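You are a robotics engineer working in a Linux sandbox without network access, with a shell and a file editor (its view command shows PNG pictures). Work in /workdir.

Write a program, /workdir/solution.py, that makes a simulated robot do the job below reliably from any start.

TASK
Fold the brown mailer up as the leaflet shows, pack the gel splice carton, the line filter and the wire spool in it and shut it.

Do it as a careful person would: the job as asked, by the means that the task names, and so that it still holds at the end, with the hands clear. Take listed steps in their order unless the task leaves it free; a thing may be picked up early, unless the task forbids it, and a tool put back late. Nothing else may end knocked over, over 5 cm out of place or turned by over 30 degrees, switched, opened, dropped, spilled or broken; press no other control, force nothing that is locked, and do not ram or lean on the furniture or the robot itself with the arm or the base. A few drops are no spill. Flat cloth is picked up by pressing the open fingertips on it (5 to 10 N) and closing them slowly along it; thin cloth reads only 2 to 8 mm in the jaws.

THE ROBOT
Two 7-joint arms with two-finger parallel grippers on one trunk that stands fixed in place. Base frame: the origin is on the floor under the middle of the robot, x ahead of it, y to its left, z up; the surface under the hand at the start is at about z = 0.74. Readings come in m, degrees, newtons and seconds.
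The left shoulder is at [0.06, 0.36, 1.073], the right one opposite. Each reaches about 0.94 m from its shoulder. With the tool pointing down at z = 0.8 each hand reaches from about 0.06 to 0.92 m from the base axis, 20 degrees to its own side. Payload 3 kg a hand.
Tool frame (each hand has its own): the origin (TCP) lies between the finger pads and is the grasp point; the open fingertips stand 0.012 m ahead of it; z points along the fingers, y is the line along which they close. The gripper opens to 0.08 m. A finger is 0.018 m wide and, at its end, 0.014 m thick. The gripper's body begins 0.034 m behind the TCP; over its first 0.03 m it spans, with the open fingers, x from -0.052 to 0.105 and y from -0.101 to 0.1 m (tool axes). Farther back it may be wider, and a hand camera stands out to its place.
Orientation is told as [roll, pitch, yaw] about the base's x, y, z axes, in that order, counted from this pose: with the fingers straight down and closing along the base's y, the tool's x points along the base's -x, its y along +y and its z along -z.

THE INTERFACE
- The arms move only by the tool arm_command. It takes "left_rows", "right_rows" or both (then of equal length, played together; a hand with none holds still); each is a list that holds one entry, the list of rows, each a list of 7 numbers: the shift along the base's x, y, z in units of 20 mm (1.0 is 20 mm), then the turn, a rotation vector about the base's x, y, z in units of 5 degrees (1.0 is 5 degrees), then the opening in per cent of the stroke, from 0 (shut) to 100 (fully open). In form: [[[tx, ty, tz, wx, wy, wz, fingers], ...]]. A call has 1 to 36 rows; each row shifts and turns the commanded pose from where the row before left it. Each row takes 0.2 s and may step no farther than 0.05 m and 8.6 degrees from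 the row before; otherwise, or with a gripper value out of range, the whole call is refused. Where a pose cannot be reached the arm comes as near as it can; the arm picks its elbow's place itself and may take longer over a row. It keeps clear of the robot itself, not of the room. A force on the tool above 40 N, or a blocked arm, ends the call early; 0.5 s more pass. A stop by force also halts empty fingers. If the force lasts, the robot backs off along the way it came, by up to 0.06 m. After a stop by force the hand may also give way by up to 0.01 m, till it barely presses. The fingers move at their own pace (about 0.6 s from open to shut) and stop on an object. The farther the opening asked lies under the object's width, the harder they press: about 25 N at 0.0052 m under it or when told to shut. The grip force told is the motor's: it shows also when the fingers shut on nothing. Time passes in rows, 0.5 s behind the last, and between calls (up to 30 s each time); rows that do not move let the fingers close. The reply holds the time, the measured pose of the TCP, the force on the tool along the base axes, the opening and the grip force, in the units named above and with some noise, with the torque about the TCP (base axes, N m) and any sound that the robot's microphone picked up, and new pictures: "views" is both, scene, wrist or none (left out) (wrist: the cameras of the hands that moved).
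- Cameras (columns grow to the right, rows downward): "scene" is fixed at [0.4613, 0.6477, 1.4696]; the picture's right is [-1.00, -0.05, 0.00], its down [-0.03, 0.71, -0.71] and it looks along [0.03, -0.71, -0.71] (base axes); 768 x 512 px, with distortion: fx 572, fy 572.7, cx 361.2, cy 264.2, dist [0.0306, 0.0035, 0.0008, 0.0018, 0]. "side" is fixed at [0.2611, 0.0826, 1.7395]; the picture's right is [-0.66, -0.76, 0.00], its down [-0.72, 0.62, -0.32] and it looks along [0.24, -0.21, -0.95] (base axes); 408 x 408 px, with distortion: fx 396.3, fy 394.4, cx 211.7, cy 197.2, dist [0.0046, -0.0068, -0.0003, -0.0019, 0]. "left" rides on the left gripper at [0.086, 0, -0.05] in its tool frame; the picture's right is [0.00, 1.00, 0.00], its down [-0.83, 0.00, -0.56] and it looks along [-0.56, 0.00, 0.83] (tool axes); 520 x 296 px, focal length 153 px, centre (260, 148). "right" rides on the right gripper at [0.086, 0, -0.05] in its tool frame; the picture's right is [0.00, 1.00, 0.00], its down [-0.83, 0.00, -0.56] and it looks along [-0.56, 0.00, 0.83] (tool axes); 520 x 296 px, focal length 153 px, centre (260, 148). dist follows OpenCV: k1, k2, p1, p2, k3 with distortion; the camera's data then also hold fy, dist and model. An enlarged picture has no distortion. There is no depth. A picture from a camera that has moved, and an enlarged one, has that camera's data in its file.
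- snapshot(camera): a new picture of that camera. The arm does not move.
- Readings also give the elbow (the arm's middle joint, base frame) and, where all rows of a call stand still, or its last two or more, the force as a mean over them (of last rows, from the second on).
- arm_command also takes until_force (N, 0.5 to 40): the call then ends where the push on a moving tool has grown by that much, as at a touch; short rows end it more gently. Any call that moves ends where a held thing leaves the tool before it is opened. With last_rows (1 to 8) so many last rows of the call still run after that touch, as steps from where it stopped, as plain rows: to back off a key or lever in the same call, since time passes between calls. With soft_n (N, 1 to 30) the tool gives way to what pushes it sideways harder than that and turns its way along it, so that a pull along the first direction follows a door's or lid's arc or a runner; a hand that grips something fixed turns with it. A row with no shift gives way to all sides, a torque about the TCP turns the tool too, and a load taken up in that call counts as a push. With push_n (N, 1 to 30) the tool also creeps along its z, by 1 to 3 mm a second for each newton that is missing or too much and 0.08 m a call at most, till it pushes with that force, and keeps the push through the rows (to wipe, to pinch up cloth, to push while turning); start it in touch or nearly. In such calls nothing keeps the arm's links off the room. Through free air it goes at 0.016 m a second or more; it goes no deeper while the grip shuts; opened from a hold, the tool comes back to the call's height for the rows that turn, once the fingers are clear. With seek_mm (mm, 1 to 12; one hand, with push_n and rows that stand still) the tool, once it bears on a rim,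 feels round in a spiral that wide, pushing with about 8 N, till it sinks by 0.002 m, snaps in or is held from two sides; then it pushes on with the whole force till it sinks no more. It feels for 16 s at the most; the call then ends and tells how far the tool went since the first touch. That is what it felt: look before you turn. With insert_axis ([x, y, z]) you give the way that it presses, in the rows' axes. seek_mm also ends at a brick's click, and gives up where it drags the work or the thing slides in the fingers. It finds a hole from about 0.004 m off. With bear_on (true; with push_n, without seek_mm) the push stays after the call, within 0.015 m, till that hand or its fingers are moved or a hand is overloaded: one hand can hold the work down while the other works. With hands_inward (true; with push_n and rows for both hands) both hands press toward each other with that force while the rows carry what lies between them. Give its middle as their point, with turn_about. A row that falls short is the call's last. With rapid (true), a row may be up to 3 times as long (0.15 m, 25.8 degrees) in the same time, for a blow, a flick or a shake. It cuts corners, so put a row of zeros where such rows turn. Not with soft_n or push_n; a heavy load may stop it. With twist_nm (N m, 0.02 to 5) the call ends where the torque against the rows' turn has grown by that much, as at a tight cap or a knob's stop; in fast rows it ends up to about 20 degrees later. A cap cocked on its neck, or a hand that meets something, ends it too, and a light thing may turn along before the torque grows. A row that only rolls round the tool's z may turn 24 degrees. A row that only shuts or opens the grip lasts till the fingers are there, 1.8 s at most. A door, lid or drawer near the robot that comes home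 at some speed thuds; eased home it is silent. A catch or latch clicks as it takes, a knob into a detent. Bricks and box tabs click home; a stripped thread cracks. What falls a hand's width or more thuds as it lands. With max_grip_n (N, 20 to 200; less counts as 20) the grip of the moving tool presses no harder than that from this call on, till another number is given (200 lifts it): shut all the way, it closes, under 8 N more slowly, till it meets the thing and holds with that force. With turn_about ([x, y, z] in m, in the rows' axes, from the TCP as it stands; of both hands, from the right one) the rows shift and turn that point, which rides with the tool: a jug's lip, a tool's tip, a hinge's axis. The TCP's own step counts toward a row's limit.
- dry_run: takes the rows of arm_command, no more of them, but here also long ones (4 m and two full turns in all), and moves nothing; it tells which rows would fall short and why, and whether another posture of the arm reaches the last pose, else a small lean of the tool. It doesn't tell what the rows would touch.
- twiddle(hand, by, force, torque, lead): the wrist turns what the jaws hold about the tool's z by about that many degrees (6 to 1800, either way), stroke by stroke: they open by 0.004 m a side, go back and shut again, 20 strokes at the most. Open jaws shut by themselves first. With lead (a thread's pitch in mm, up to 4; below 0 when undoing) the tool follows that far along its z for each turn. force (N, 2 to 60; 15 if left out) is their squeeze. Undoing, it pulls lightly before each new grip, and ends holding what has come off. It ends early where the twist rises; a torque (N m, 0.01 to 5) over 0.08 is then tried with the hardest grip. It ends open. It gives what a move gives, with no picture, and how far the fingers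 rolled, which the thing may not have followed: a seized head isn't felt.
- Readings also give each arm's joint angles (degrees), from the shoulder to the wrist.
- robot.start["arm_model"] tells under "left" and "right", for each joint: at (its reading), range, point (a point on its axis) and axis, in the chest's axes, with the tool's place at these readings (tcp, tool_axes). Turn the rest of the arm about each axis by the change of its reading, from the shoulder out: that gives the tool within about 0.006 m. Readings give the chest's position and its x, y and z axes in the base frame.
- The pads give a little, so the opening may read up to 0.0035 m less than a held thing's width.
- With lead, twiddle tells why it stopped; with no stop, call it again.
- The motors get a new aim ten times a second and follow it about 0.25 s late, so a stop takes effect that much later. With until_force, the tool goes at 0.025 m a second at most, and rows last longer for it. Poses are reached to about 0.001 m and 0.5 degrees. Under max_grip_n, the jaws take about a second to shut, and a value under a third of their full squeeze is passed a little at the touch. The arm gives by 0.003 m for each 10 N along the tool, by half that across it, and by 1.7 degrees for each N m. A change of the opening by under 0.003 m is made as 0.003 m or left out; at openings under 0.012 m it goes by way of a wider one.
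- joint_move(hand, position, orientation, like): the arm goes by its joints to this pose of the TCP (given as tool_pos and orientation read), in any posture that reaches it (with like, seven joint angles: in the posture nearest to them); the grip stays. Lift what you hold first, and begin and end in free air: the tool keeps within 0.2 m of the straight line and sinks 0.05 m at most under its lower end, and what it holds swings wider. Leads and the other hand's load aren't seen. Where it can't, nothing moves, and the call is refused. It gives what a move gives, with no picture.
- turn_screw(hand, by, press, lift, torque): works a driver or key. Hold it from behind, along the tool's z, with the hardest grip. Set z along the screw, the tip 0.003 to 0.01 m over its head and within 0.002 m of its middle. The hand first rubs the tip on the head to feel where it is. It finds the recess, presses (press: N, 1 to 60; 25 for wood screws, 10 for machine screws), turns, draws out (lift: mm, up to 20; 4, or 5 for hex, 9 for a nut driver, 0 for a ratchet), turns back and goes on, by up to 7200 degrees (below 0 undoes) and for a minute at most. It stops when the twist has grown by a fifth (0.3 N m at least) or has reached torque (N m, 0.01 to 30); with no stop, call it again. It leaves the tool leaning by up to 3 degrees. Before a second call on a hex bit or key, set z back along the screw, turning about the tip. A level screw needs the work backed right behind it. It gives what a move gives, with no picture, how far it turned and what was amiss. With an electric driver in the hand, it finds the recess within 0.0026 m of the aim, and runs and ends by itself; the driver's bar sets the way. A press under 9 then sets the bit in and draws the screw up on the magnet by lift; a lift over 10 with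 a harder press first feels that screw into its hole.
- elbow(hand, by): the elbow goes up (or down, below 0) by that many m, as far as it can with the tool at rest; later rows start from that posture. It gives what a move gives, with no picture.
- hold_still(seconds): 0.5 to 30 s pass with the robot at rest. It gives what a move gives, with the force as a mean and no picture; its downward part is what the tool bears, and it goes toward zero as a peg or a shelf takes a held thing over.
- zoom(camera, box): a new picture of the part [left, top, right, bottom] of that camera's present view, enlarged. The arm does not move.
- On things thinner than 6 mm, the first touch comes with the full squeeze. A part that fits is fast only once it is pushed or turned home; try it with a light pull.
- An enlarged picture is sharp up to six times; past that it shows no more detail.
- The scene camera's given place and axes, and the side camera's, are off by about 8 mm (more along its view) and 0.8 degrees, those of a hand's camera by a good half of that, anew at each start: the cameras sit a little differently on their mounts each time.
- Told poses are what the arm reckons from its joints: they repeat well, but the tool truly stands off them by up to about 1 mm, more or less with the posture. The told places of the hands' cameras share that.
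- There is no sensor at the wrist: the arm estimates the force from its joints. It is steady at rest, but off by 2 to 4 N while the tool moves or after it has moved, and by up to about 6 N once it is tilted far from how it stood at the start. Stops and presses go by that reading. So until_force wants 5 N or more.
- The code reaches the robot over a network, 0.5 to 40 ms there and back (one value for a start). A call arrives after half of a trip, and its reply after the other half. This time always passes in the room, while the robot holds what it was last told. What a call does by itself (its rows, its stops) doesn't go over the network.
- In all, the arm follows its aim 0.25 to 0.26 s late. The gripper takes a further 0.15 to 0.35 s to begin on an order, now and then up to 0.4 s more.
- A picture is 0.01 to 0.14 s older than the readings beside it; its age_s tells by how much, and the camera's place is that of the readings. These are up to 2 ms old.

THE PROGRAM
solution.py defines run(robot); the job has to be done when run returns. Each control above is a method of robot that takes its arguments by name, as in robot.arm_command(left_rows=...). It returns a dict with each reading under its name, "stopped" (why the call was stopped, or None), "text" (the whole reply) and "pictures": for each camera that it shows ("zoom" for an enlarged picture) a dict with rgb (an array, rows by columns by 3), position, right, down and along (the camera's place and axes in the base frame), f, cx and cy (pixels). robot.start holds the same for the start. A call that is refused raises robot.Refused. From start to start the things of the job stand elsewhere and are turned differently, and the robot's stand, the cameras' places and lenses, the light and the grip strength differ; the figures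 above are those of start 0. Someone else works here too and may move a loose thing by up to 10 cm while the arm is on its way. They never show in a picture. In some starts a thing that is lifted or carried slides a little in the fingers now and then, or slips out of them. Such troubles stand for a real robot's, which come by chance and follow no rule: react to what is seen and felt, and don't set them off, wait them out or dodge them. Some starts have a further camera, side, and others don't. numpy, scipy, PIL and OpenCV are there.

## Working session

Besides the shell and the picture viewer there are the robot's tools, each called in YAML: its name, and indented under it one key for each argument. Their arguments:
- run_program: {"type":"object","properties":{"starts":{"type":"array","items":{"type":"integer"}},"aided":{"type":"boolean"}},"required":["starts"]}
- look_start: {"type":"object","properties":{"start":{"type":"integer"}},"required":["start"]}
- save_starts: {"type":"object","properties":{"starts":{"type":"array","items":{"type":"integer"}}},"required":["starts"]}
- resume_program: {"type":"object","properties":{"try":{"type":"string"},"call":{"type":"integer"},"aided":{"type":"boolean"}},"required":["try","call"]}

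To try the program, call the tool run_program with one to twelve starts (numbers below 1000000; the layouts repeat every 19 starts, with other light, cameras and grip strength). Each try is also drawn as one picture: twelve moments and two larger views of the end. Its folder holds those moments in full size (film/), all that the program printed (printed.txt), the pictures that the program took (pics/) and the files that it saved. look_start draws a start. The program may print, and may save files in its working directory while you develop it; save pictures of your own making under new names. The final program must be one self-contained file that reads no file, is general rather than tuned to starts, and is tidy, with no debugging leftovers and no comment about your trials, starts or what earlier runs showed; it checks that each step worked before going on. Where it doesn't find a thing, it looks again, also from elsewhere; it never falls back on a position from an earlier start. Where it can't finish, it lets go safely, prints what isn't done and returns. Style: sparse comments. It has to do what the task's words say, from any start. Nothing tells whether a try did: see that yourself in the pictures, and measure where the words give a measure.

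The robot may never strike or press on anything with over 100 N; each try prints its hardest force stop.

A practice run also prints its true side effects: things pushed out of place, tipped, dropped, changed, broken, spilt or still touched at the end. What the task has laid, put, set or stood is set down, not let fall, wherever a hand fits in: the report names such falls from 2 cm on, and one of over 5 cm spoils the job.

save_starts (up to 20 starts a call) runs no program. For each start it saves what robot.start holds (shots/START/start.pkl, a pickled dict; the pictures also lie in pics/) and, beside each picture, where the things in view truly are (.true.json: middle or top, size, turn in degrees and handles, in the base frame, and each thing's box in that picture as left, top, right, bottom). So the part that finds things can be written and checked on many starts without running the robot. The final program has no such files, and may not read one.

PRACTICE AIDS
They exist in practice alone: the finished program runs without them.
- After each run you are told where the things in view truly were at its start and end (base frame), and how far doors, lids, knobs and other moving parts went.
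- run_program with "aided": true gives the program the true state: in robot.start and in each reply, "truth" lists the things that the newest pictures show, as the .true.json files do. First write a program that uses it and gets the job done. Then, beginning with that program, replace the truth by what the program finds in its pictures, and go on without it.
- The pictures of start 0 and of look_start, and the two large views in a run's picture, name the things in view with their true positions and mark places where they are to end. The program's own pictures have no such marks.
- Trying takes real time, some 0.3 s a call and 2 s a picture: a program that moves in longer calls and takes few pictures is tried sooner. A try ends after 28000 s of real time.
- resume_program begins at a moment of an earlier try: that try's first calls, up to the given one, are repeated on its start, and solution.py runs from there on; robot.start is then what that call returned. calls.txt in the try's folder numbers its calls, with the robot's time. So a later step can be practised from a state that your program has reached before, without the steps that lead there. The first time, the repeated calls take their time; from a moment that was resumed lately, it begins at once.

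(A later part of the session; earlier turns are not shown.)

```bash
cd /workdir; ls; wc -l src/*.py dev/hook.py; cat dev/mk; cat dev/lg; cat src/a_core.py
```

```text
__pycache__
dev
out
pics
runs
shots
solution.py
src
start0
  238 src/a_core.py
  363 src/b_vision.py
  121 src/c_look.py
  243 src/d_place.py
  280 src/e_fold.py
   69 src/f_job.py
   65 dev/hook.py
 1379 total
#!/bin/bash
# mk FIRST LAST [run call]
cd /workdir; S=None; [ -n "$3" ] && S=$(cat runs/$(printf %03d $3)_*${5}/state$(printf %03d $4).txt)
(cat src/[a-f]_*.py dev/hook.py; echo "FIRST,LAST=$1,$2"; echo "STATE=$S") > solution.py; python3 -m py_compile solution.py && python3 dev/names.py
#!/bin/bash
cd /workdir; if [ -z "$1" ] || [ "$1" = - ]; then d=$(ls -d runs/* | tail -1); else d=$(ls -d runs/$(printf %03d $1)_*$2 | head -1); fi; echo $d; cat $d/log.txt; echo
"""Folds the brown mailer, packs the three parts and shuts it.

Lengths are mm and angles degrees. The mailer's frame has its origin on the table under the
middle of the base, y toward the lid, x to the right and z up.
"""
from collections import namedtuple

import cv2
import numpy as np
from scipy.optimize import least_squares
from scipy.spatial.transform import Rotation

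X, Y, Z = np.eye(3)
DOWN = np.diag([-1.0, 1.0, -1.0])
HANDS = ('left', 'right')
SIDE = {'left': -1, 'right': 1}
OTHER = {'left': 'right', 'right': 'left'}
TABLE = 740.0

Pose = namedtuple('Pose', 'p R gap', defaults=(None, None, None))
STILL = Pose()


class Trouble(Exception):
    """A step did not work."""


def sin(a):
    return np.sin(np.radians(a))


def cos(a):
    return np.cos(np.radians(a))


def unit(v):
    return np.asarray(v, float) / np.linalg.norm(v)


def turn(rotvec):
    return Rotation.from_rotvec(np.radians(rotvec)).as_matrix()


def rotvec(R):
    return Rotation.from_matrix(R).as_rotvec(degrees=True)


def wrap(a, period=360):
    return (a + period / 2) % period - period / 2


def steps(a, b, step):
    """Values from a (left out) to b, at most step apart."""
    return np.linspace(a, b, max(1, int(np.ceil(abs(b - a) / step))) + 1)[1:]


def blend(a, b, angle):
    return a * cos(angle) + b * sin(angle)


class Frame:
    """A frame on the table; a mirrored one lets the left hand do what is written for the right."""

    def __init__(self, origin, axes):
        self.origin, self.axes = np.asarray(origin, float), axes

    @classmethod
    def on_table(cls, x, y, yaw):
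        return cls((x, y, TABLE), turn(yaw * Z))

    @property
    def yaw(self):
        return np.degrees(np.arctan2(self.axes[1, 0], self.axes[0, 0]))

    def side(self, hand):
        return Frame(self.origin, self.axes * [SIDE[hand], 1, 1])

    def turned(self, pivot, by):
        R = turn(by)
        return Frame(self.point(pivot - R @ pivot), self.axes @ R)

    def point(self, p):
        return self.origin + np.asarray(p, float) @ self.axes.T

    def local(self, p):
        return (np.asarray(p, float) - self.origin) @ self.axes

    def pose(self, tcp, up, camera, gap=None):
        """up points from the fingertips to the wrist, camera toward the hand camera's side."""
        z = -unit(self.axes @ up)
        x = self.axes @ camera
        x = unit(x - z * (x @ z))
        return Pose(self.point(tcp), np.c_[x, np.cross(z, x), z], gap)

    def tips(self, at, up, camera, gap=None):
        return self.pose(np.asarray(at, float) + 12 * unit(up), up, camera, gap)


def backed(pose, by, gap=None):
    """The pose drawn back along the fingers."""
    return Pose(pose.p - by * pose.R[:, 2], pose.R, pose.gap if gap is None else gap)


def shifted(pose, by, gap=None):
    return Pose(pose.p + by, pose.R, pose.gap if gap is None else gap)


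class Arms:
    MID_YAW = {'left': -63, 'right': 55}
    SHOULDER = {'left': np.array([60, 360, 1073]), 'right': np.array([60, -360, 1073])}

    def __init__(self, robot):
        self.robot, self.last = robot, robot.start
        self.aim = {h: self.measured(h)._replace(gap=min(80, self.width(h))) for h in HANDS}
        self.clicks = 0
        self.unsure = set()

    def measured(self, hand):
        R = Rotation.from_euler('xyz', self.last[hand + '_orientation'], degrees=True).as_matrix()
        return Pose(1000 * np.array(self.last[hand + '_tool_pos']), R @ DOWN)

    def width(self, hand):
        return 1000 * self.last[hand + '_width']

    def force(self, hand):
        return np.array(self.last[hand + '_contact_force'])

    def note(self, reply):
        self.last = reply
        self.clicks += 'click' in reply['text']

    def resync(self, hand):
        """After a stop or a press the aim is where the tool stands, less the arm's give."""
        p, R, _ = self.measured(hand)
        f, z = self.force(hand), R[:, 2]
        self.aim[hand] = Pose(p - 0.15 * (f + z * (z @ f)), R, self.aim[hand].gap)
        self.unsure.add(hand)

    def plan(self, paths, step, swing):
        """Rows that take each hand through its poses, the hands keeping time with each other."""
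        aim = dict(self.aim)
        rows = {h: [] for h in paths}
        for i in range(max(map(len, paths.values()))):
            legs = {}
            for h, path in paths.items():
                goal = path[i] if i < len(path) else STILL
                goal = Pose(*(old if new is None else new for old, new in zip(aim[h], goal)))
                legs[h] = goal.p - aim[h].p, rotvec(goal.R @ aim[h].R.T), np.clip(goal.gap / 0.8, 0, 100)
                aim[h] = goal
            size = max(max(np.linalg.norm(d) / step, np.linalg.norm(r) / swing) for d, r, _ in legs.values())
            n = max(1, int(np.ceil(size - 1e-6)))
            for h, (d, r, gap) in legs.items():
                rows[h] += [[float(v) for v in (*d / n / 20, *r / n / 5, gap)]] * n
        return rows, aim

    def move(self, paths, step=40, swing=8, **options):
        """Plays the paths; tells whether they ran to their end."""
        rows, self.aim = self.plan(paths, step, swing)
        count = len(rows[next(iter(rows))])
        for i in range(0, count, 36):
            self.note(self.robot.arm_command(**{h + '_rows': [r[i:i + 36]] for h, r in rows.items()}, **options))
            short, stopped = 'out of reach' in self.last['text'], self.last['stopped']
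            if short or stopped or 'push_n' in options:
                for h in rows:
                    self.resync(h)
                if short:
                    raise Trouble('a pose is out of reach: ' + [l for l in self.last['text'].split('\n') if 'out of reach' in l][0][:200])
                if stopped and ('limit' in stopped or 'block' in stopped):
                    raise Trouble('a hand ran into something: ' + stopped[:80])
                return not stopped
        return True

    def go(self, hand, *path, **options):
        return self.move({hand: path}, **options)

    def insist(self, hand, *path, **options):
        """Like go, for moves in which the fingers may lose touch with what they squeeze."""
        return any(self.go(hand, *path, **options) for _ in range(5))

    def grip(self, hand, gap):
        self.go(hand, Pose(gap=gap), STILL, STILL)

    def press(self, hand, force):
        """Lowers the hand onto what lies just under it and keeps bearing on that."""
        if self.go(hand, shifted(self.aim[hand], -14 * Z), step=1.5, until_force=6):
            raise Trouble('nothing was felt under the %s hand' % hand)
        self.go(hand, *[STILL] * 6, push_n=force, bear_on=True)

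    def bear_down(self, hand, force):
        for _ in range(8):
            missing = force - self.force(hand)[2]
            if missing < 2:
                break
            self.go(hand, shifted(self.aim[hand], -min(2, 0.2 * missing) * Z), STILL, STILL)

    def wait(self, seconds):
        self.note(self.robot.hold_still(seconds=seconds))

    def yaw_and_lean(self, hand, R):
        up = -R[:, 2]
        axis = np.cross(Z, up)
        lean = axis / max(np.linalg.norm(axis), 1e-9) * np.degrees(np.arccos(np.clip(up[2], -1, 1)))
        flat = turn(-lean) @ R @ DOWN
        yaw = np.degrees(np.arctan2(flat[1, 0], flat[0, 0]))
        return self.MID_YAW[hand] + wrap(yaw - self.MID_YAW[hand]), lean

    def reach(self, hand, pose):
        return np.linalg.norm(pose.p - 207 * pose.R[:, 2] - self.SHOULDER[hand], axis=-1)

    def strained(self, hand, pose, room=0):
        """Whether the wrist would lie too near to the shoulder, or too far from it."""
        return abs(self.reach(hand, pose) - 552) > 230 - room

    def eased(self, hand, pose):
        away = unit(np.cross(Z, pose.p - self.SHOULDER[hand])) * np.sign(552 - self.reach(hand, pose))
        for _ in range(20):
            if self.strained(hand, pose, 6):
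                pose = pose._replace(R=turn(2 * away) @ pose.R)
        return pose

    def arc(self, hand, start, goal):
        """A straight way along which the wrist turns the way round that its joints allow."""
        (a, u), (b, v) = self.yaw_and_lean(hand, start.R), self.yaw_and_lean(hand, goal.R)
        shares = steps(0, 1, 1 / max(1, abs(b - a) / 23, np.linalg.norm(v - u) / 23, np.linalg.norm(goal.p - start.p) / 140))
        return [self.eased(hand, Pose(start.p + t * (goal.p - start.p), turn(u + t * (v - u)) @ turn((a + t * (b - a)) * Z) @ DOWN, goal.gap))
                for t in shares]

    def travel(self, goals):
        """Moves through free air; goals holds a list of poses for each hand."""
        unsure = self.unsure & set(goals)
        if unsure:
            self.wait(0.5)
            self.aim.update({h: self.measured(h)._replace(gap=self.aim[h].gap) for h in unsure})
            self.unsure -= unsure
        paths = {}
        for h, poses in goals.items():
            paths[h] = [q for a, b in zip([self.aim[h], *poses], poses) for q in self.arc(h, a, b)]
        self.move(paths, step=48, swing=8.4)
```

```bash
cd /workdir; cat src/b_vision.py
```

```text
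Panel = namedtuple('Panel', 'parent outward hinge outline')


def cut_blank():
    """The flat blank's panels, parents first; each folds up about a hinge that far along outward."""
    def symmetric(*half):
        return np.array([*half, *[(-x, y) for x, y in half[::-1] if x]])

    panels = {
        'base': Panel(None, None, 0, symmetric((88.3, -51.5), (88.3, 51.5))),
        'front': Panel('base', -Y, 51.5, symmetric((85, -51.5), (85, -117.7), (11.3, -117.7), (8, -109.7), (0, -106.4))),
        'back': Panel('base', Y, 51.5, symmetric((85, 51.5), (85, 118.4))),
        'lid': Panel('back', Y, 118.4, symmetric((77.1, 118.4), (77.1, 218))),
        'tuck': Panel('lid', Y, 218, symmetric((72, 218), (72, 257), (69, 268), (61, 276), (50, 278.4)))}
    ear = np.array([(85, 53.5), (127, 54), (131.8, 58.5), (131.8, 100), (106, 115.2), (85, 115.3)])
    wing = np.array([(77.1, 121), (100, 128), (120, 145.5), (134.4, 162.5), (134.4, 191), (77.1, 211)])
    for hand, s in SIDE.items():
        def strip(a, b, near, far):
            return np.array([(a, -near), (b, -far), (b, far), (a, near)])

        for name, parent, hinge, outline in (
                ('front ear', 'front', 85, ear * [1, -1]), ('back ear', 'back', 85, ear), ('wing', 'lid', 77.1, wing),
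                ('outer', 'base', 88.3, strip(88.3, 155.2, 52.5, 52.5)), ('top', hand + ' outer', 155.2, strip(155.2, 162.1, 48, 48)),
                ('inner', hand + ' top', 162.1, strip(162.1, 226.5, 48, 45.5))):
            panels[hand + ' ' + name] = Panel(parent, s * X, hinge, outline * [s, 1])
    return panels


PANELS = cut_blank()
BLANK_MIDDLE = np.array([0, 43.0, 0])
Table = namedtuple('Table', 'frame left right')
Match = namedtuple('Match', 'names points uv normals offset found')
Fit = namedtuple('Fit', 'box folds agree')
Part = namedtuple('Part', 'name length width height tint stripes')
CARTON = Part('gel splice carton', 66, 44, 17, 'blue', (('blue', -11), ('white', 19)))
FILTER = Part('line filter', 56, 36, 18, 'white', (('white', -15), ('white', 15)))
SPOOL = Part('wire spool', 50, 50, 17, 'red', (('red', -9), ('red', 9)))
PARTS = (CARTON, FILTER, SPOOL)


def panel_frames(box, folds):
    frames = {}
    for name, (parent, outward, hinge, _) in PANELS.items():
        frames[name] = frames.get(parent, box)
        if folds.get(name):
            frames[name] = frames[name].turned(hinge * outward + 1.5 * Z, folds[name] * np.cross(outward, Z))
    return frames


def at_height(points, z):
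    return np.c_[points, np.full(len(points), z)]


def along_outline(outline, spacing):
    """Evenly spaced points on a polygon, with the direction of its side at each."""
    points, ways = [], []
    for a, b in zip(outline, np.roll(outline, -1, 0)):
        n = max(1, int(np.linalg.norm(b - a) / spacing))
        points += [a + (b - a) * (i + 0.5) / n for i in range(n)]
        ways += [unit(b - a)] * n
    return np.array(points), np.array(ways)


def corners(*spans):
    return np.array(np.meshgrid(*spans), float).reshape(len(spans), -1).T


def sample(image, uv):
    """The image's values at these pixels; 0 outside it."""
    image, count = np.asarray(image, np.float32), uv[..., 0].size
    rows = np.resize(uv.astype(np.float32), (count // 1024 + 1, 1024, 2))
    values = cv2.remap(image, rows, None, cv2.INTER_LINEAR).reshape(-1, *image.shape[2:])
    return values[:count].reshape(uv.shape[:-1] + image.shape[2:])


def fill(mask, uv, value=1):
    cv2.fillPoly(mask, [np.round(8 * np.clip(uv, -9000, 9000)).astype(np.int32)], value, shift=3)


class Eye:
    """What is learnt of a hand camera: the shift and turn that correct its told place, and how it shows the table."""

    def __init__(self):
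        self.mount, self.table = np.zeros(6), None


class View:
    """A hand camera's picture, less what the fingers and the other hand hide."""
    HAND = (((-14, 14), (-66, 66), (-34, 14)), ((-54, 34), (-104, 104), (-110, -32)),
            ((0, 108), (-20, 20), (-110, -32)), ((-60, 60), (-60, 60), (-300, -100)))
    FINGER_SLOPE = 0.34

    def __init__(self, picture, eye, other=None):
        self.told = Frame(1000 * np.array(picture['position']), np.c_[picture['right'], picture['down'], picture['along']])
        self.f, self.centre = picture['f'], np.array([picture['cx'], picture['cy']]) - 0.5
        self.rgb = picture['rgb'].astype(np.float32)
        self.mount = eye.mount
        self.shape = self.rgb.shape[:2]
        self.pixels = np.dstack(np.meshgrid(np.arange(self.shape[1]), np.arange(self.shape[0])))
        self.clear = (self.pixels[..., 1] < self.centre[1] + self.FINGER_SLOPE * self.f).astype(np.uint8)
        for spans in self.HAND if other else ():
            block = Frame(other.p, other.R).point(corners(*spans))
            if self.camera().local(block)[:, 2].min() > 5:
                fill(self.clear, cv2.convexHull(self.project(block).astype(np.float32))[:, 0], 0)
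        self.unhidden = self.clear.copy()
        self.balance(eye)

    def balance(self, eye):
        """Tells each pixel's colour against the table's, which is the commonest near-grey in the picture."""
        logs = np.log(self.rgb + 8)
        mix = np.array([[1, 0, -1], [-0.5, 1, -0.5], [1 / 3, 1 / 3, 1 / 3]], np.float32)
        tones = logs @ mix.T
        spot = self.on_plane(self.pixels)
        near = tones[(self.clear > 0) & (np.abs(spot[..., 0] - 580) < 300) & (np.abs(spot[..., 1]) < 400)]
        if eye.table is None:
            eye.table = np.median(near[(np.abs(near[:, 0]) < 0.3) & (near[:, 2] > np.log(60))], 0)
        table = eye.table
        for _ in range(3):
            grey = near[(np.abs(near - table) < (0.1, 0.05, 0.4)).all(1)]
            table = np.median(grey, 0) if len(grey) > 3000 else table
        self.tones = tones - table
        warm, green, light = np.moveaxis(self.tones, 2, 0)
        self.grey = (np.abs(warm) < 0.18) & (np.abs(green) < 0.1) & (light > -0.8)
        self.card = np.clip(warm / 0.45, 0, 1) * np.clip(2 + 10 * green, 0, 1)
        size = (int(160 * self.f / (self.told.origin[2] - TABLE)) | 1,) * 2
        bare = (self.grey & (self.clear > 0)).astype(np.float32)
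        around = cv2.blur(light * bare, size) / (cv2.blur(bare, size) + 0.01)
        self.tints = {'red': (green < -0.2) & (warm > 0.45), 'blue': (warm < -0.42) & (light < -0.2),
                      'white': (np.abs(warm) < 0.25) & (light > around + 0.08)}

    def keep_to(self, table):
        """Leaves out what is not seen against the table: the floor is as brown as the card."""
        x, y, _ = np.moveaxis(table.frame.local(self.on_plane(self.pixels)), 2, 0)
        self.clear &= (y > 3) & (x < table.right - 3) & (x > table.left - 70)
        return self

    def camera(self, mount=None):
        mount = self.mount if mount is None else mount
        return Frame(self.told.point(mount[:3]), self.told.axes @ turn(mount[3:]))

    def project(self, points, mount=None):
        p = self.camera(mount).local(points)
        return self.centre + self.f * p[..., :2] / np.maximum(p[..., 2:], 1)

    def on_plane(self, uv, height=0):
        camera = self.camera()
        slopes = (uv - self.centre) / self.f
        rays = np.concatenate([slopes, np.ones_like(slopes[..., :1])], -1) @ camera.axes.T
        return camera.origin + rays * (TABLE + height - camera.origin[2]) / np.minimum(rays[..., 2:], -1e-3)

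    def silhouette(self, box, folds):
        mask = np.zeros(self.shape, np.uint8)
        for name, frame in panel_frames(box, folds).items():
            for z in (0, 1.5, 3):
                fill(mask, self.project(frame.point(at_height(PANELS[name].outline, z))))
        return mask

    def misfit(self, box, folds):
        """How many pixels speak against the mailer standing so."""
        mask = self.silhouette(box, folds)
        near = cv2.dilate(mask, np.ones((121, 121))) & self.clear
        wrong = near & np.where(mask, self.grey, self.card > 0.6)
        return int(cv2.morphologyEx(wrong.astype(np.uint8), cv2.MORPH_OPEN, np.ones((3, 3))).sum())

    def find_steps(self, image, uv, normals, reach):
        """Along each normal: how far away the image drops most steeply, and by how much."""
        offsets = np.arange(-2 * np.ceil(reach) - 5, 2 * np.ceil(reach) + 6) / 2
        profile = sample(image, uv[:, None] + offsets[:, None] * normals[:, None])
        kernel = np.array([[1, 2, 3, 3, 0, -3, -3, -2, -1]], np.float32) / 9
        drop = cv2.filter2D(profile, -1, kernel)[:, 4:-4]
        offsets = offsets[4:-4]
        best = 1 + np.argmax((drop - 0.25 * np.abs(offsets) / reach)[:, 1:-1], 1)
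        a, b, c = (drop[np.arange(len(uv)), best + i] for i in (-1, 0, 1))
        return offsets[best] + 0.25 * np.clip((a - c) / np.minimum(a - 2 * b + c, -1e-6), -2, 2), b

    def match_outline(self, box, folds, reach):
        """Pairs the points of the mailer's outline that should show against the table with the edges seen."""
        frames, mask = panel_frames(box, folds), self.silhouette(box, folds)
        names, points, uv, ways = [], [], [], []
        for name, panel in PANELS.items():
            flat, way = along_outline(panel.outline, 5)
            faces = [at_height(flat, z) for z in (0, 3)]
            low, high = (self.project(frames[name].point(face)) for face in faces)
            side = self.project(frames[name].point(faces[0] + at_height(way, 0))) - low
            normal = side[:, ::-1] * [1, -1] / np.linalg.norm(side, axis=1, keepdims=True).clip(1e-9)
            for n in (normal, -normal):
                upper = (((high - low) * n).sum(1) > 0)[:, None]
                names += [name] * len(flat)
                points.append(np.where(upper, faces[1], faces[0]))
                uv.append(np.where(upper, high, low))
                ways.append(n)
        names, points, uv, normals = np.array(names), np.vstack(points), np.vstack(uv), np.vstack(ways)
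        beyond = uv[:, None] + np.array([1.5, 3, 4.5])[:, None] * normals[:, None]
        keep = (sample(mask, beyond).max(1) < 0.5) & (sample(mask, uv - 2 * normals) > 0.5)
        keep &= (sample(self.clear, uv - 3 * normals) > 0.99) & (sample(self.clear, beyond[:, 2]) > 0.99)
        names, points, uv, normals = names[keep], points[keep], uv[keep], normals[keep]
        if not keep.any():
            raise Trouble('the mailer is not in view')
        scale = self.f / np.linalg.norm(box.origin - self.told.origin)
        offset, drop = self.find_steps(self.card, uv, normals, max(2, reach * scale))
        return Match(names, points, uv + offset[:, None] * normals, normals / scale, offset / scale, drop > 0.35)


def fit_mailer(views, box, folds, loose=None, calibrate=False, reaches=(20, 14, 9, 6, 4, 3)):
    """Moves the mailer, its loose folds (name: spread) and perhaps the camera's mount till the outline lies on the edges seen."""
    loose = loose or {}
    spread = np.array([100, 100, 50, *loose.values(), *([4, 4, 4, 0.5, 0.5, 0.5] if calibrate else [])], float)

    def state(v):
        moved = Frame(box.point([v[0], v[1], 0]), box.axes @ turn(v[2] * Z))
        return moved, {**folds, **{n: folds.get(n, 0) + d for n, d in zip(loose, v[3:])}}, v[-6:] if calibrate else None

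    def errors(v, matches):
        moved, bent, mount = state(v)
        frames = panel_frames(moved, bent)
        origins, axes = (np.array([getattr(f, key) for f in frames.values()]) for key in ('origin', 'axes'))
        out = []
        for view, (index, m) in zip(views, matches):
            points = origins[index] + np.einsum('nij,nj->ni', axes[index], m.points)
            out.append(((view.project(points, mount) - m.uv) * m.normals).sum(1)[m.found])
        return np.concatenate(out)

    v = np.zeros(len(spread))
    for reach in reaches:
        matches = [view.match_outline(*state(v)[:2], reach) for view in views]
        matches = [(np.array([list(PANELS).index(n) for n in m.names]), m) for m in matches]
        for _ in range(3):
            e = errors(v, matches)
            slopes = np.array([errors(v + 0.01 * d, matches) - e for d in np.eye(len(v))]).T / 0.01
            weight = 0.2 / (1 + (4 * e / reach) ** 2)
            v -= np.linalg.solve(slopes.T * weight @ slopes + np.diag(spread ** -2), slopes.T * weight @ e + v / spread ** 2)
        if calibrate:
            views[0].mount[:] = v[-6:]
    moved, bent, _ = state(v)
    matches = [view.match_outline(moved, bent, 4) for view in views]
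    return Fit(moved, bent, np.concatenate([m.found & (np.abs(m.offset) < 2.5) for m in matches]).mean())


def seen(views, images, points):
    """The mean of the views' images at these points; 0 where none of them sees the point."""
    total = count = 0
    for view, image in zip(views, images):
        value, clear = np.moveaxis(sample(np.dstack([image, view.clear]), view.project(points)), -1, 0)
        total, count = total + value * (clear > 0.99), count + (clear > 0.99)
    return total / np.maximum(count, 1)


def scan(score, centre, radius, step, yaws):
    """The best frame, and its score, among a grid of places and turns."""
    places = centre + at_height(corners(*[np.arange(-radius, radius + 1, step)] * 2), 0)
    scores = np.array([score(places[:, None], turn(yaw * Z)) for yaw in yaws])
    i, j = np.unravel_index(scores.argmax(), scores.shape)
    return Frame(places[j], turn(yaws[i] * Z)), scores[i, j]


def find_table(views):
    """The bare table top: a frame on its front edge with y away from the robot, and its two ends."""
    cells = np.dstack(np.broadcast_arrays(*np.meshgrid(np.arange(150, 900, 4), np.arange(-700, 700, 4)), TABLE))
    grey = (seen(views, [v.grey for v in views], cells) > 0.6).astype(np.uint8)
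    grey = cv2.morphologyEx(grey, cv2.MORPH_OPEN, np.ones((5, 5)))
    rows = np.flatnonzero(grey.any(1))
    if len(rows) < 60:
        raise Trouble('the table is not in view')
    x, y, _ = cells[rows, grey[rows].argmax(1)].T
    lines = corners(np.arange(150, 550, 2), np.arange(-0.3, 0.3, 0.005))
    a, b = lines[(np.abs(x - lines[:, :1] - lines[:, 1:] * y) < 4).sum(1).argmax()]
    frame = fit_edge(views, Frame.on_table(a, 0, -90 - np.degrees(np.arctan(b))))
    x, y, _ = frame.local(cells[grey > 0]).T
    count, bins = np.histogram(x[(y > 10) & (y < 330)], np.arange(-700, 700, 8))
    return Table(frame, *bins[np.flatnonzero(count > 0.3 * count.max())[[0, -1]] + (0, 1)])


def fit_edge(views, frame):
    line = at_height(corners(np.arange(-450, 450, 5), [0]), 0)
    for reach in (4, 2):
        found = []
        for view in views:
            uv, inner = (view.project(frame.point(line + d)) for d in (0, Y))
            normals = (uv - inner) / np.linalg.norm(uv - inner, axis=1, keepdims=True).clip(1e-9)
            offset, drop = view.find_steps(view.grey, uv, normals, reach)
            keep = (drop > 0.7) & (sample(view.clear, uv + 5 * normals) * sample(view.clear, uv - 5 * normals) > 0.99)
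            found.append(frame.local(view.on_plane(uv + offset[:, None] * normals))[keep])
        x, y, _ = np.vstack(found).T
        if len(x) < 20 or np.ptp(x) < 300:
            break
        a, b = least_squares(lambda v: v[0] + v[1] * x - y, (0, 0), loss='cauchy').x
        frame = Frame(frame.point(a * Y), frame.axes @ turn(np.degrees(np.arctan(b)) * Z))
    return frame


def search_mailer(views, guess, folds, radius, swing):
    """Roughly where the mailer, so folded, covers the brown in the views and leaves the rest free."""
    inside, outside = [], []
    for name, frame in panel_frames(guess, folds).items():
        outline = PANELS[name].outline
        points, ways = along_outline(outline, 40)
        out = 12 * ways[:, ::-1] * [1, -1] * np.sign(cv2.contourArea(outline.astype(np.float32), True))
        inside.append(frame.point(at_height(points - out, 1.5)))
        outside.append(frame.point(at_height(points + out, 1.5)))
    inside, outside = np.vstack(inside), np.vstack(outside)
    if folds:
        rim = sample(views[0].silhouette(guess, folds), views[0].project(outside)) == 0
    else:
        rim = np.array([not covered(guess.local(p)) for p in outside])
    points = guess.local(np.vstack([inside[rim], outside[rim]])) - BLANK_MIDDLE
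    votes = [np.sign(view.card - 0.45) for view in views]

    def score(places, R):
        return seen(views, votes, places + points @ R.T) @ np.repeat([1, -1], rim.sum())

    middle, _ = scan(score, guess.point(BLANK_MIDDLE), radius, 14, guess.yaw + np.arange(-swing, swing + 1, 7.5))
    middle, _ = scan(score, middle.origin, 16, 4, middle.yaw + np.arange(-8, 9, 2))
    return Frame(middle.point(-BLANK_MIDDLE), middle.axes)


def covered(point):
    return any(cv2.pointPolygonTest(p.outline.astype(np.float32), tuple(point[:2]), False) >= 0 for p in PANELS.values())


def top_outline(part, grow=0):
    if part is SPOOL:
        angles = np.arange(0, 360, 15)
        return at_height((part.width / 2 + grow) * np.c_[cos(angles), sin(angles)], part.height)
    points, ways = along_outline(corners((-0.5, 0.5), (-0.5, 0.5))[[0, 1, 3, 2]] * [part.length, part.width], 7)
    return at_height(points + grow * ways[:, ::-1] * [1, -1], part.height)


def shows(view, part, places, R):
    """The share of the part's colours that is seen on its top, if it lies so."""
    lines = [(tint, at_height(corners(np.linspace(-0.3, 0.3, 9) * part.length * (0.7 if part is SPOOL else 1), [y]), part.height))
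             for tint, y in part.stripes]
    return np.mean([sample(view.tints[tint], view.project(places + line @ R.T)).mean(-1) for tint, line in lines], 0)


def find_part(views, part, allowed, centre, radius):
    """The frame under a part's middle, x along its length; None where it is not seen."""
    images = [view.tints[part.tint] for view in views]
    disc = at_height(corners(*[np.arange(-15, 16, 6)] * 2), part.height)
    ring = top_outline(SPOOL, 25)

    def blob(places, _):
        return (seen(views, images, places + disc).mean(1) - seen(views, images, places + ring).mean(1)) * allowed(places[:, 0])

    rough, share = scan(blob, centre, radius, 5, [0])
    if share < 0.3:
        return None
    view = max(views, key=lambda v: (sample(v.clear, v.project(rough.point(ring))).mean().round(1),
                                     -np.linalg.norm(v.told.origin - rough.origin)))
    blur = max(1.5, 1.2 * np.linalg.norm(view.told.origin - rough.origin) / view.f)
    inner, outer = (top_outline(part, d - 5.5 * (part is SPOOL)) for d in (-blur, blur))

    def outline(places, R):
        a, b = (sample(view.tones, view.project(places + points @ R.T)) for points in (inner, outer))
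        step = {CARTON: np.linalg.norm(a - b, axis=2), FILTER: (a - b)[..., 2], SPOOL: (a - b)[..., 0]}[part]
        return (step / (np.abs(step) + 0.25)).mean(1) + 0.25 * shows(view, part, places, R)

    turns = {CARTON: 360, FILTER: 180, SPOOL: 0}[part]
    place, _ = scan(outline, rough.origin, 20, 2, np.arange(0, turns + 1, 5))
    place, fit = scan(outline, place.origin, 3, 0.75, place.yaw + (np.arange(-5, 6) if turns else np.zeros(1)))
    place.q=(round(share,2),round(fit,2))
    return place
```

```bash
cd /workdir; cat src/c_look.py src/d_place.py
```

```text
class Looker:
    """Keeps track of the table, the mailer and the parts."""
    ZOOM = [110, 0, 410, 200]

    def __init__(self, robot):
        self.robot, self.arms = robot, Arms(robot)
        self.eyes = {hand: Eye() for hand in HANDS}
        self.table = self.box = None
        self.folds, self.places = {}, {}

    def view(self, hand):
        picture = self.robot.zoom(camera=hand, box=self.ZOOM)['pictures']['zoom']
        view = View(picture, self.eyes[hand], self.arms.measured(OTHER[hand]))
        return view.keep_to(self.table) if self.table else view

    def level(self, hand, at):
        return Frame(at, self.table.frame.axes).side(hand)

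    def rest(self, hand):
        at = self.box.point(BLANK_MIDDLE)
        return self.level(hand, [max(at[0], 440), *at[1:]]).pose((310, -63, 240), Z, X - Y)

    def over(self, hand, pose):
        """Takes the hand above the pose by a way that stays high."""
        aim, high = self.arms.aim[hand], TABLE + 240
        way = [shifted(aim, (high - aim.p[2]) * Z), shifted(pose, (high - pose.p[2]) * Z)]
        self.arms.travel({hand: [*way, pose] if self.folds and np.linalg.norm((aim.p - pose.p)[:2]) > 60 else [pose]})

    def use(self, hand):
        """Sends the other hand to its rest."""
        rest = self.rest(OTHER[hand])
        if np.linalg.norm(self.arms.aim[OTHER[hand]].p - rest.p) > 30:
            self.over(OTHER[hand], rest)

    def look(self, hand, at, bearing, height=260, gap=None):
        """Bearing 0 looks from the robot's side, 90 from the hand's own side."""
        toward = blend(-Y, X, bearing)
        self.arms.travel({hand: [self.level(hand, at).pose((0.6 * height - 56) * toward + height * Z, Z, toward, gap)]})
        return self.view(hand)

    def survey(self):
        """Finds the table, the blank and the parts, and learns each camera's mount from three views of the blank."""
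        for x in (500, 440, 560):
            self.table = None
            self.arms.travel({h: [Frame.on_table(x, 0, -90).side(h).pose((180, 0, 440), blend(Z, Y, 15), -Y, 80)] for h in HANDS})
            wide = {hand: self.view(hand) for hand in HANDS}
            views = list(wide.values())
            self.table = table = find_table(views)
            middle = Frame(table.frame.point(((table.left + table.right) / 2, 180, 0)), table.frame.axes)
            self.box = search_mailer([view.keep_to(table) for view in views], middle, {}, 240, 180)
            if all(self.calibrate(hand, wide[hand]) for hand in HANDS):
                for view in views:
                    view.clear = view.unhidden.copy()
                self.table = find_table(views)
                return [view.keep_to(self.table) for view in views]
        raise Trouble('the flat blank is not found')

    def calibrate(self, hand, wide):
        self.arms.travel({OTHER[hand]: [self.rest(OTHER[hand])]})
        views = [wide] + [self.look(hand, self.box.point(BLANK_MIDDLE), bearing) for bearing in (-20, 100)]
        fit = fit_mailer(views, self.box, {}, calibrate=True)
        if fit.agree < 0.85:
            self.eyes[hand].mount[:] = 0
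            return False
        self.box = fit.box
        return True

    def locate(self, hand, bearings=(90, 50, 125), made=None):
        """Measures where the mailer stands and how its folds are set; returns those of the folds just made that are not seen."""
        made = made or {}
        folds = {**self.folds, **made}
        loose = {name: 6 for name in folds if name.split()[-1] not in ('outer', 'top', 'inner')}
        if folds.get('back'):
            loose['lid'] = 4
        at = self.box.point(40 * Z if folds.get('back') else BLANK_MIDDLE)
        for bearing in bearings:
            view = self.look(hand, at, bearing)
            fit = fit_mailer([view], self.box, folds, loose)
            if fit.agree < 0.8:
                rough = search_mailer([view], self.box, folds, 140, 45 if folds else 180)
                fit = max(fit, fit_mailer([view], rough, folds, loose), key=lambda f: f.agree)
            misfit = view.misfit(fit.box, fit.folds)
            undone = [name for name in made if view.misfit(fit.box, {**fit.folds, name: self.folds.get(name, 0)}) < misfit - 60]
            if undone:
                before = {**folds, **{name: self.folds.get(name, 0) for name in undone}}
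                fit = fit_mailer([view], fit.box, before, {name: 6 for name in loose if before.get(name)})
            self.report(view, fit, undone)
            if fit.agree >= 0.65:
                self.box, self.folds = fit.box, {name: angle for name, angle in fit.folds.items() if angle}
                return undone
        raise Trouble('the mailer does not look as it should')

    def allowed(self, part):
        """Where on the table the part may be looked for."""
        def test(points):
            x, y, _ = self.table.frame.local(points).T
            free = (y > 5) & (y < 450) & (x > self.table.left - 40) & (x < self.table.right)
            if part is FILTER and CARTON in self.places:
                free &= np.linalg.norm(points - self.places[CARTON].origin, axis=1) > 36
            return free
        return test

    def spot(self, part, views, near=None):
        """Notes where the views show the part, and tells whether they do."""
        centre, radius = (self.table.frame.point(220 * Y), 500) if near is None else (near, 130)
        place = find_part(views, part, self.allowed(part), centre, radius)
        if place:
            self.places[part] = place
        return bool(place)

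    def seek(self, part):
        """Looks the whole table over for the part."""
        for y, x in ((120, 250), (330, 250), (220, 60)):
            for hand in HANDS[::1 if part is SPOOL else -1]:
                self.use(hand)
                view = self.look(hand, self.level(hand, self.table.frame.origin).point((x, y, 0)), 60)
                if self.spot(part, [view]):
                    return
        raise Trouble('the %s is not found' % part.name)


Push = namedtuple('Push', 'hand finger poses')
Hold = namedtuple('Hold', 'hand p R square')
LEAFLET = 475
STAND = 190
SCOOP_DEPTH = 103


def flat(points):
    return points[..., 0] + 1j * points[..., 1]


def spatial(points, z=0):
    return np.stack(np.broadcast_arrays(points.real, points.imag, z), -1)


BLANK_POINTS = np.concatenate([flat(along_outline(p.outline, 20)[0]) for p in PANELS.values()])
BLANK_HULL = flat(cv2.convexHull(np.vstack([p.outline for p in PANELS.values()]).astype(np.float32))[:, 0])


class Pusher:
    """Plans fingertip pushes on the flat blank's edges.

    Points are complex numbers in the table's frame, and a pose is the blank's origin and its turn (radians).
    """
    CENTRE, SPREAD = 54j, 142
    EDGES = [(200 - 46.5j, 1j), (200 + 46.5j, -1j), (226.5 - 25j, -1), (226.5 + 25j, -1), (131.8 - 80j, -1), (131.8 + 82j, -1),
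             (62 - 117.7j, 1j), (30 - 117.7j, 1j), (72 + 242j, -1), (30 + 278.4j, -1j), (278.4j, -1j)]

    def __init__(self, table, arms, goal):
        self.table, self.arms, self.goal = table, arms, goal

    def placed(self, origin, angle):
        miss = origin + 55 * np.exp(1j * angle) - 55 - self.goal
        return abs(miss.real) < 22 and abs(miss.imag) < 4 and abs(angle) < np.radians(5)

    def cost(self, origin, angle):
        miss = origin + self.CENTRE * (np.exp(1j * angle) - 1) - self.goal
        return np.sqrt((miss.real / 3) ** 2 + miss.imag ** 2 + (self.SPREAD * wrap(angle, 2 * np.pi)) ** 2)

    def overstep(self, origin, angle):
        hull = origin[:, None] + np.exp(1j * angle)[:, None] * BLANK_HULL
        near = max(-80, STAND - self.table.frame.origin[0])
        out = [near - hull.imag, hull.imag - LEAFLET + 10, self.table.left - 40 - hull.real, hull.real - self.table.right - 30]
        drift = abs((origin + self.CENTRE * np.exp(1j * angle) - self.goal).real) - 45
        return np.max(out, (0, 2)).clip(0) + drift.clip(0)

    def options(self, origin, angle):
        """A steady push turns the blank about a fixed point, set by the lever about its centre of friction."""
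        travel = np.r_[-9, 0:20:2, 20:250:10]
        for point, normal in self.EDGES + [(-np.conj(p), -np.conj(n)) for p, n in self.EDGES]:
            for slant in (-0.2, 0, 0.2):
                lever, force = point - self.CENTRE, normal * np.exp(1j * slant)
                spin = (np.conj(lever) * force).imag / self.SPREAD ** 2 + 1e-9
                pivot = self.CENTRE + 1j * force / spin
                turned = spin * travel.clip(0) / abs(force + 1j * spin * lever)
                heading = np.exp(1j * (angle + turned))
                origins = origin + np.exp(1j * angle) * pivot - heading * pivot
                inward = heading * normal
                finger = origins + heading * point - inward * (14 * abs(inward.real) + 9 * abs(inward.imag) - travel.clip(None, 0))
                yield finger, origins, angle + turned

    def best(self, origin, angle):
        choices = []
        for finger, origins, angles in self.options(origin, angle):
            hand = 'right' if finger[0].real > origin.real else 'left'
            tcp = self.table.frame.point(spatial(finger, 13))
            barred = self.arms.strained(hand, Pose(tcp, DOWN)) | (tcp[:, 0] < STAND + 15) | (finger.imag > LEAFLET - 30)
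            barred |= SIDE[hand] * (finger - origins).real < -110
            over = self.overstep(origins, angles)
            cost = self.cost(origins, angles) + 4 * (np.maximum.accumulate(over) - over[0]) + 1e6 * barred.cumsum()
            n = 3 + cost[2:].argmin()
            choices.append((cost[n - 1], Push(hand, finger[:n], list(zip(origins[:n], wrap(angles[:n], 2 * np.pi))))))
        return min(choices, key=lambda c: c[0])[1]

    def plan(self, origin, angle):
        pushes = []
        while not self.placed(origin, angle) and len(pushes) < 14:
            pushes.append(self.best(origin, angle))
            origin, angle = pushes[-1].poses[-1]
        return pushes


def gripper_blocks(gap):
    """Boxes in the tool's frame that hold the fingers, the body, the camera and the wrist."""
    half = gap / 2
    blocks = [((-21, 21), (-100, 100), (-64, -34)), ((-52, 32), (-100, 100), (-110, -42)), ((0, 102), (-16, 16), (-110, -35)),
              ((-55, 55), (-55, 55), (-300, -100))]
    for s in (-1, 1):
        blocks += [((-9, 9), sorted((s * half, s * (half + 14))), (-8, 12)), ((-11, 11), sorted((s * half, s * (half + 26))), (-34, -8))]
    return np.array(blocks, float)


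def clearance(pose, obstacles):
    blocks, points = gripper_blocks(pose.gap), Frame(pose.p, pose.R).local(obstacles)[:, None]
    out = np.maximum(blocks[..., 0] - points, points - blocks[..., 1])
    return (np.linalg.norm(out.clip(0), axis=2) + out.max(2).clip(None, 0)).min()


class Placer(Looker):
    """Brings the blank to the table's edge and handles the parts."""

    def side_of(self, point):
        return 'right' if self.table.frame.local(point)[0] > self.goal.real else 'left'

    def obstacles(self, but):
        points = [self.table.frame.point([(x, LEAFLET + z / 2, z) for x in range(-240, 280, 10) for z in range(0, 240, 20)])]
        points += [place.point(top_outline(part, grow)) for part, place in self.places.items() if part is not but for grow in (0, -10)]
        for name, frame in panel_frames(self.box, self.folds).items():
            outline = frame.point(at_height(along_outline(PANELS[name].outline, 8)[0], 1.5))
            points.append(outline[outline[:, 2] > TABLE + 8])
        return np.vstack(points)

    def grasp_on(self, part, hand):
        """The best grasp, and whether it is square: upright and across the part's width."""
        place, obstacles, choices = self.places[part], self.obstacles(part), []
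        for angle in range(0, 360, 30 if part is SPOOL else 90):
            yaw = wrap(place.yaw + angle)
            across = part is SPOOL or angle % 180 == 0
            gap = min(80, (part.width if across else part.length) + 16)
            for shift in (0, 7, -7, 14, -14) if across and part is not SPOOL else (0,):
                for lean in (0, -12, 12, -24, 24, -36) if abs(yaw - 25 * SIDE[hand]) <= 115 else ():
                    frame = Frame.on_table(*place.origin[:2], yaw)
                    pose = frame.tips((shift, 0, 8.5), blend(Z, -X, lean), -X, gap)
                    flaws = 3 * (not across) + abs(lean) / 6 + abs(shift) / 14 + abs(yaw) / 200
                    score = min(clearance(pose, obstacles), 5) * 3 - flaws - 100 * self.arms.strained(hand, shifted(pose, 15 * Z))
                    choices.append((score, pose, across and not lean))
        score, pose, square = max(choices, key=lambda c: c[0])
        if score < -25:
            raise Trouble('the %s lies where no hand can take it' % part.name)
        return pose, square

    def take(self, part):
        """Looks at the part from close by, grips it and makes sure that it is held."""
        arms = self.arms
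        for _ in range(6):
            place = self.places[part]
            hand = self.side_of(place.origin)
            self.use(hand)
            grasp, _ = self.grasp_on(part, hand)
            self.over(hand, shifted(grasp, 115 * Z))
            if not self.spot(part, [self.view(hand)], place.origin):
                self.seek(part)
                continue
            hover, (grasp, square) = grasp, self.grasp_on(part, hand)
            if np.linalg.norm(grasp.p - hover.p) > 25 or np.linalg.norm(rotvec(grasp.R @ hover.R.T)) > 40:
                continue
            place = self.places[part]
            arms.travel({hand: [shifted(grasp, 60 * Z), shifted(grasp, 28 * Z)]})
            if shows(self.view(hand), part, place.origin, place.axes) > 0.45:
                if arms.go(hand, grasp, step=5, until_force=10):
                    width = part.width if grasp.gap < part.width + 17 else part.length
                    arms.grip(hand, width - 6)
                    if abs(arms.width(hand) - width + 1.3) < 2.8:
                        return Hold(hand, place.local(grasp.p), place.axes.T @ grasp.R, square)
                    arms.grip(hand, grasp.gap)
            arms.go(hand, shifted(arms.aim[hand], 15 * Z), step=15)
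        raise Trouble('the %s cannot be gripped' % part.name)

    def holding(self, hold, place, lift=0):
        """The hand's pose with the held part at that place."""
        return Pose(place.point(hold.p + lift * Z), place.axes @ hold.R)

    def still_held(self, hand):
        return self.arms.width(hand) > self.arms.aim[hand].gap + 2

    def park(self, part, busy):
        """Sets the part down on a bare spot, clear of the busy points."""
        arms, frame = self.arms, self.table.frame
        hold = self.take(part)
        hand, start = hold.hand, self.places[part]
        spots = flat(corners(np.arange(self.table.left + 20, self.table.right - 42, 10), np.arange(50, LEAFLET - 45, 10)))
        others = np.array([flat(frame.local(p.origin)) for other, p in self.places.items() if other is not part])
        room = np.minimum(abs(spots[:, None] - busy).min(1), abs(spots[:, None] - others).min(1) - 25)
        score = room.clip(None, 100) - 0.04 * abs(spots - flat(frame.local(start.origin)))
        obstacles = self.obstacles(part)
        yaw = min(frame.yaw + np.arange(90, 450, 30 if part is SPOOL else 180),
                  key=lambda yaw: abs(arms.yaw_and_lean(hand, turn(yaw * Z) @ hold.R)[0] - 10 * SIDE[hand]))
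        for spot in spots[np.argsort(-score)]:
            place = Frame.on_table(*frame.point(spatial(spot))[:2], yaw)
            down = self.holding(hold, place)._replace(gap=arms.aim[hand].gap + 20)
            if clearance(down, obstacles) > 8 and not arms.strained(hand, down, 40):
                break
        arms.go(hand, shifted(arms.aim[hand], 30 * Z), step=15)
        arms.travel({hand: [self.holding(hold, place, 30)]})
        held = self.still_held(hand)
        if held:
            arms.go(hand, self.holding(hold, place, 12), step=15)
            arms.go(hand, self.holding(hold, place, 0.5), step=4, until_force=8)
            self.places[part] = place
        arms.grip(hand, down.gap)
        arms.go(hand, shifted(arms.aim[hand], 40 * Z), step=20)
        self.over(hand, shifted(arms.aim[hand], 75 * Z))
        if not self.spot(part, [self.view(hand)], place.origin):
            self.seek(part)

    def work_zone(self):
        """Where the blank and the fingertips will sweep over the table while it is folded."""
        hands = np.array([240, 265, 285, 285 + 25j, 285 - 25j, 180 + 86j, 170 + 125j, 160 - 85j])
        points = np.r_[BLANK_POINTS, hands, -hands.conj()]
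        return np.concatenate([points + self.goal.real + 1j * y for y in np.linspace(SCOOP_DEPTH, self.depth, 4)])

    def place_blank(self):
        """Pushes the blank till its front wall overhangs the table's edge, first moving what lies in its way."""
        arms, frame = self.arms, self.table.frame
        pusher, parked = Pusher(self.table, arms, self.goal), []
        for _ in range(30):
            pushes = pusher.plan(flat(frame.local(self.box.origin)), np.radians(wrap(self.box.yaw - frame.yaw)))
            busy = np.concatenate([self.work_zone(), *[push.finger for push in pushes],
                                   *[o + np.exp(1j * a) * BLANK_POINTS for push in pushes for o, a in push.poses[::3]]])
            blocking = [part for part, place in self.places.items() if parked.count(part) < 2
                        and abs(flat(frame.local(place.origin)) - busy).min() < part.length / 2 + 22]
            if blocking:
                parked.append(blocking[0])
                self.park(blocking[0], busy)
                self.use(self.side_of(self.box.origin))
                self.locate(self.side_of(self.box.origin), (0, 60, 100))
            elif pushes:
                self.push(pushes[0])
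                self.locate(pushes[0].hand, (0, 60, 100))
            else:
                return
        raise Trouble('the blank does not come to the table edge')

    def push(self, push):
        arms, hand = self.arms, push.hand
        way = [self.table.frame.tips(p, Z, -Y, 0) for p in spatial(push.finger, 1)]
        self.use(hand)
        arms.travel({hand: [shifted(way[0], 70 * Z), shifted(way[0], 30 * Z)]})
        arms.go(hand, shifted(way[0], 12 * Z), step=10)
        if arms.go(hand, way[0], step=3, until_force=8):
            arms.go(hand, *way[1:], step=5, until_force=14)
        arms.go(hand, shifted(arms.aim[hand], 30 * Z), step=15)

    def set_up(self):
        views = self.survey()
        table = self.table
        self.goal = np.clip((table.left + table.right) / 2 - 35, -25, 25) + 1j * SCOOP_DEPTH
        self.depth = np.clip(440 - table.frame.origin[0], SCOOP_DEPTH, 170)
        for part in PARTS:
            if not self.spot(part, views):
                self.seek(part)
```

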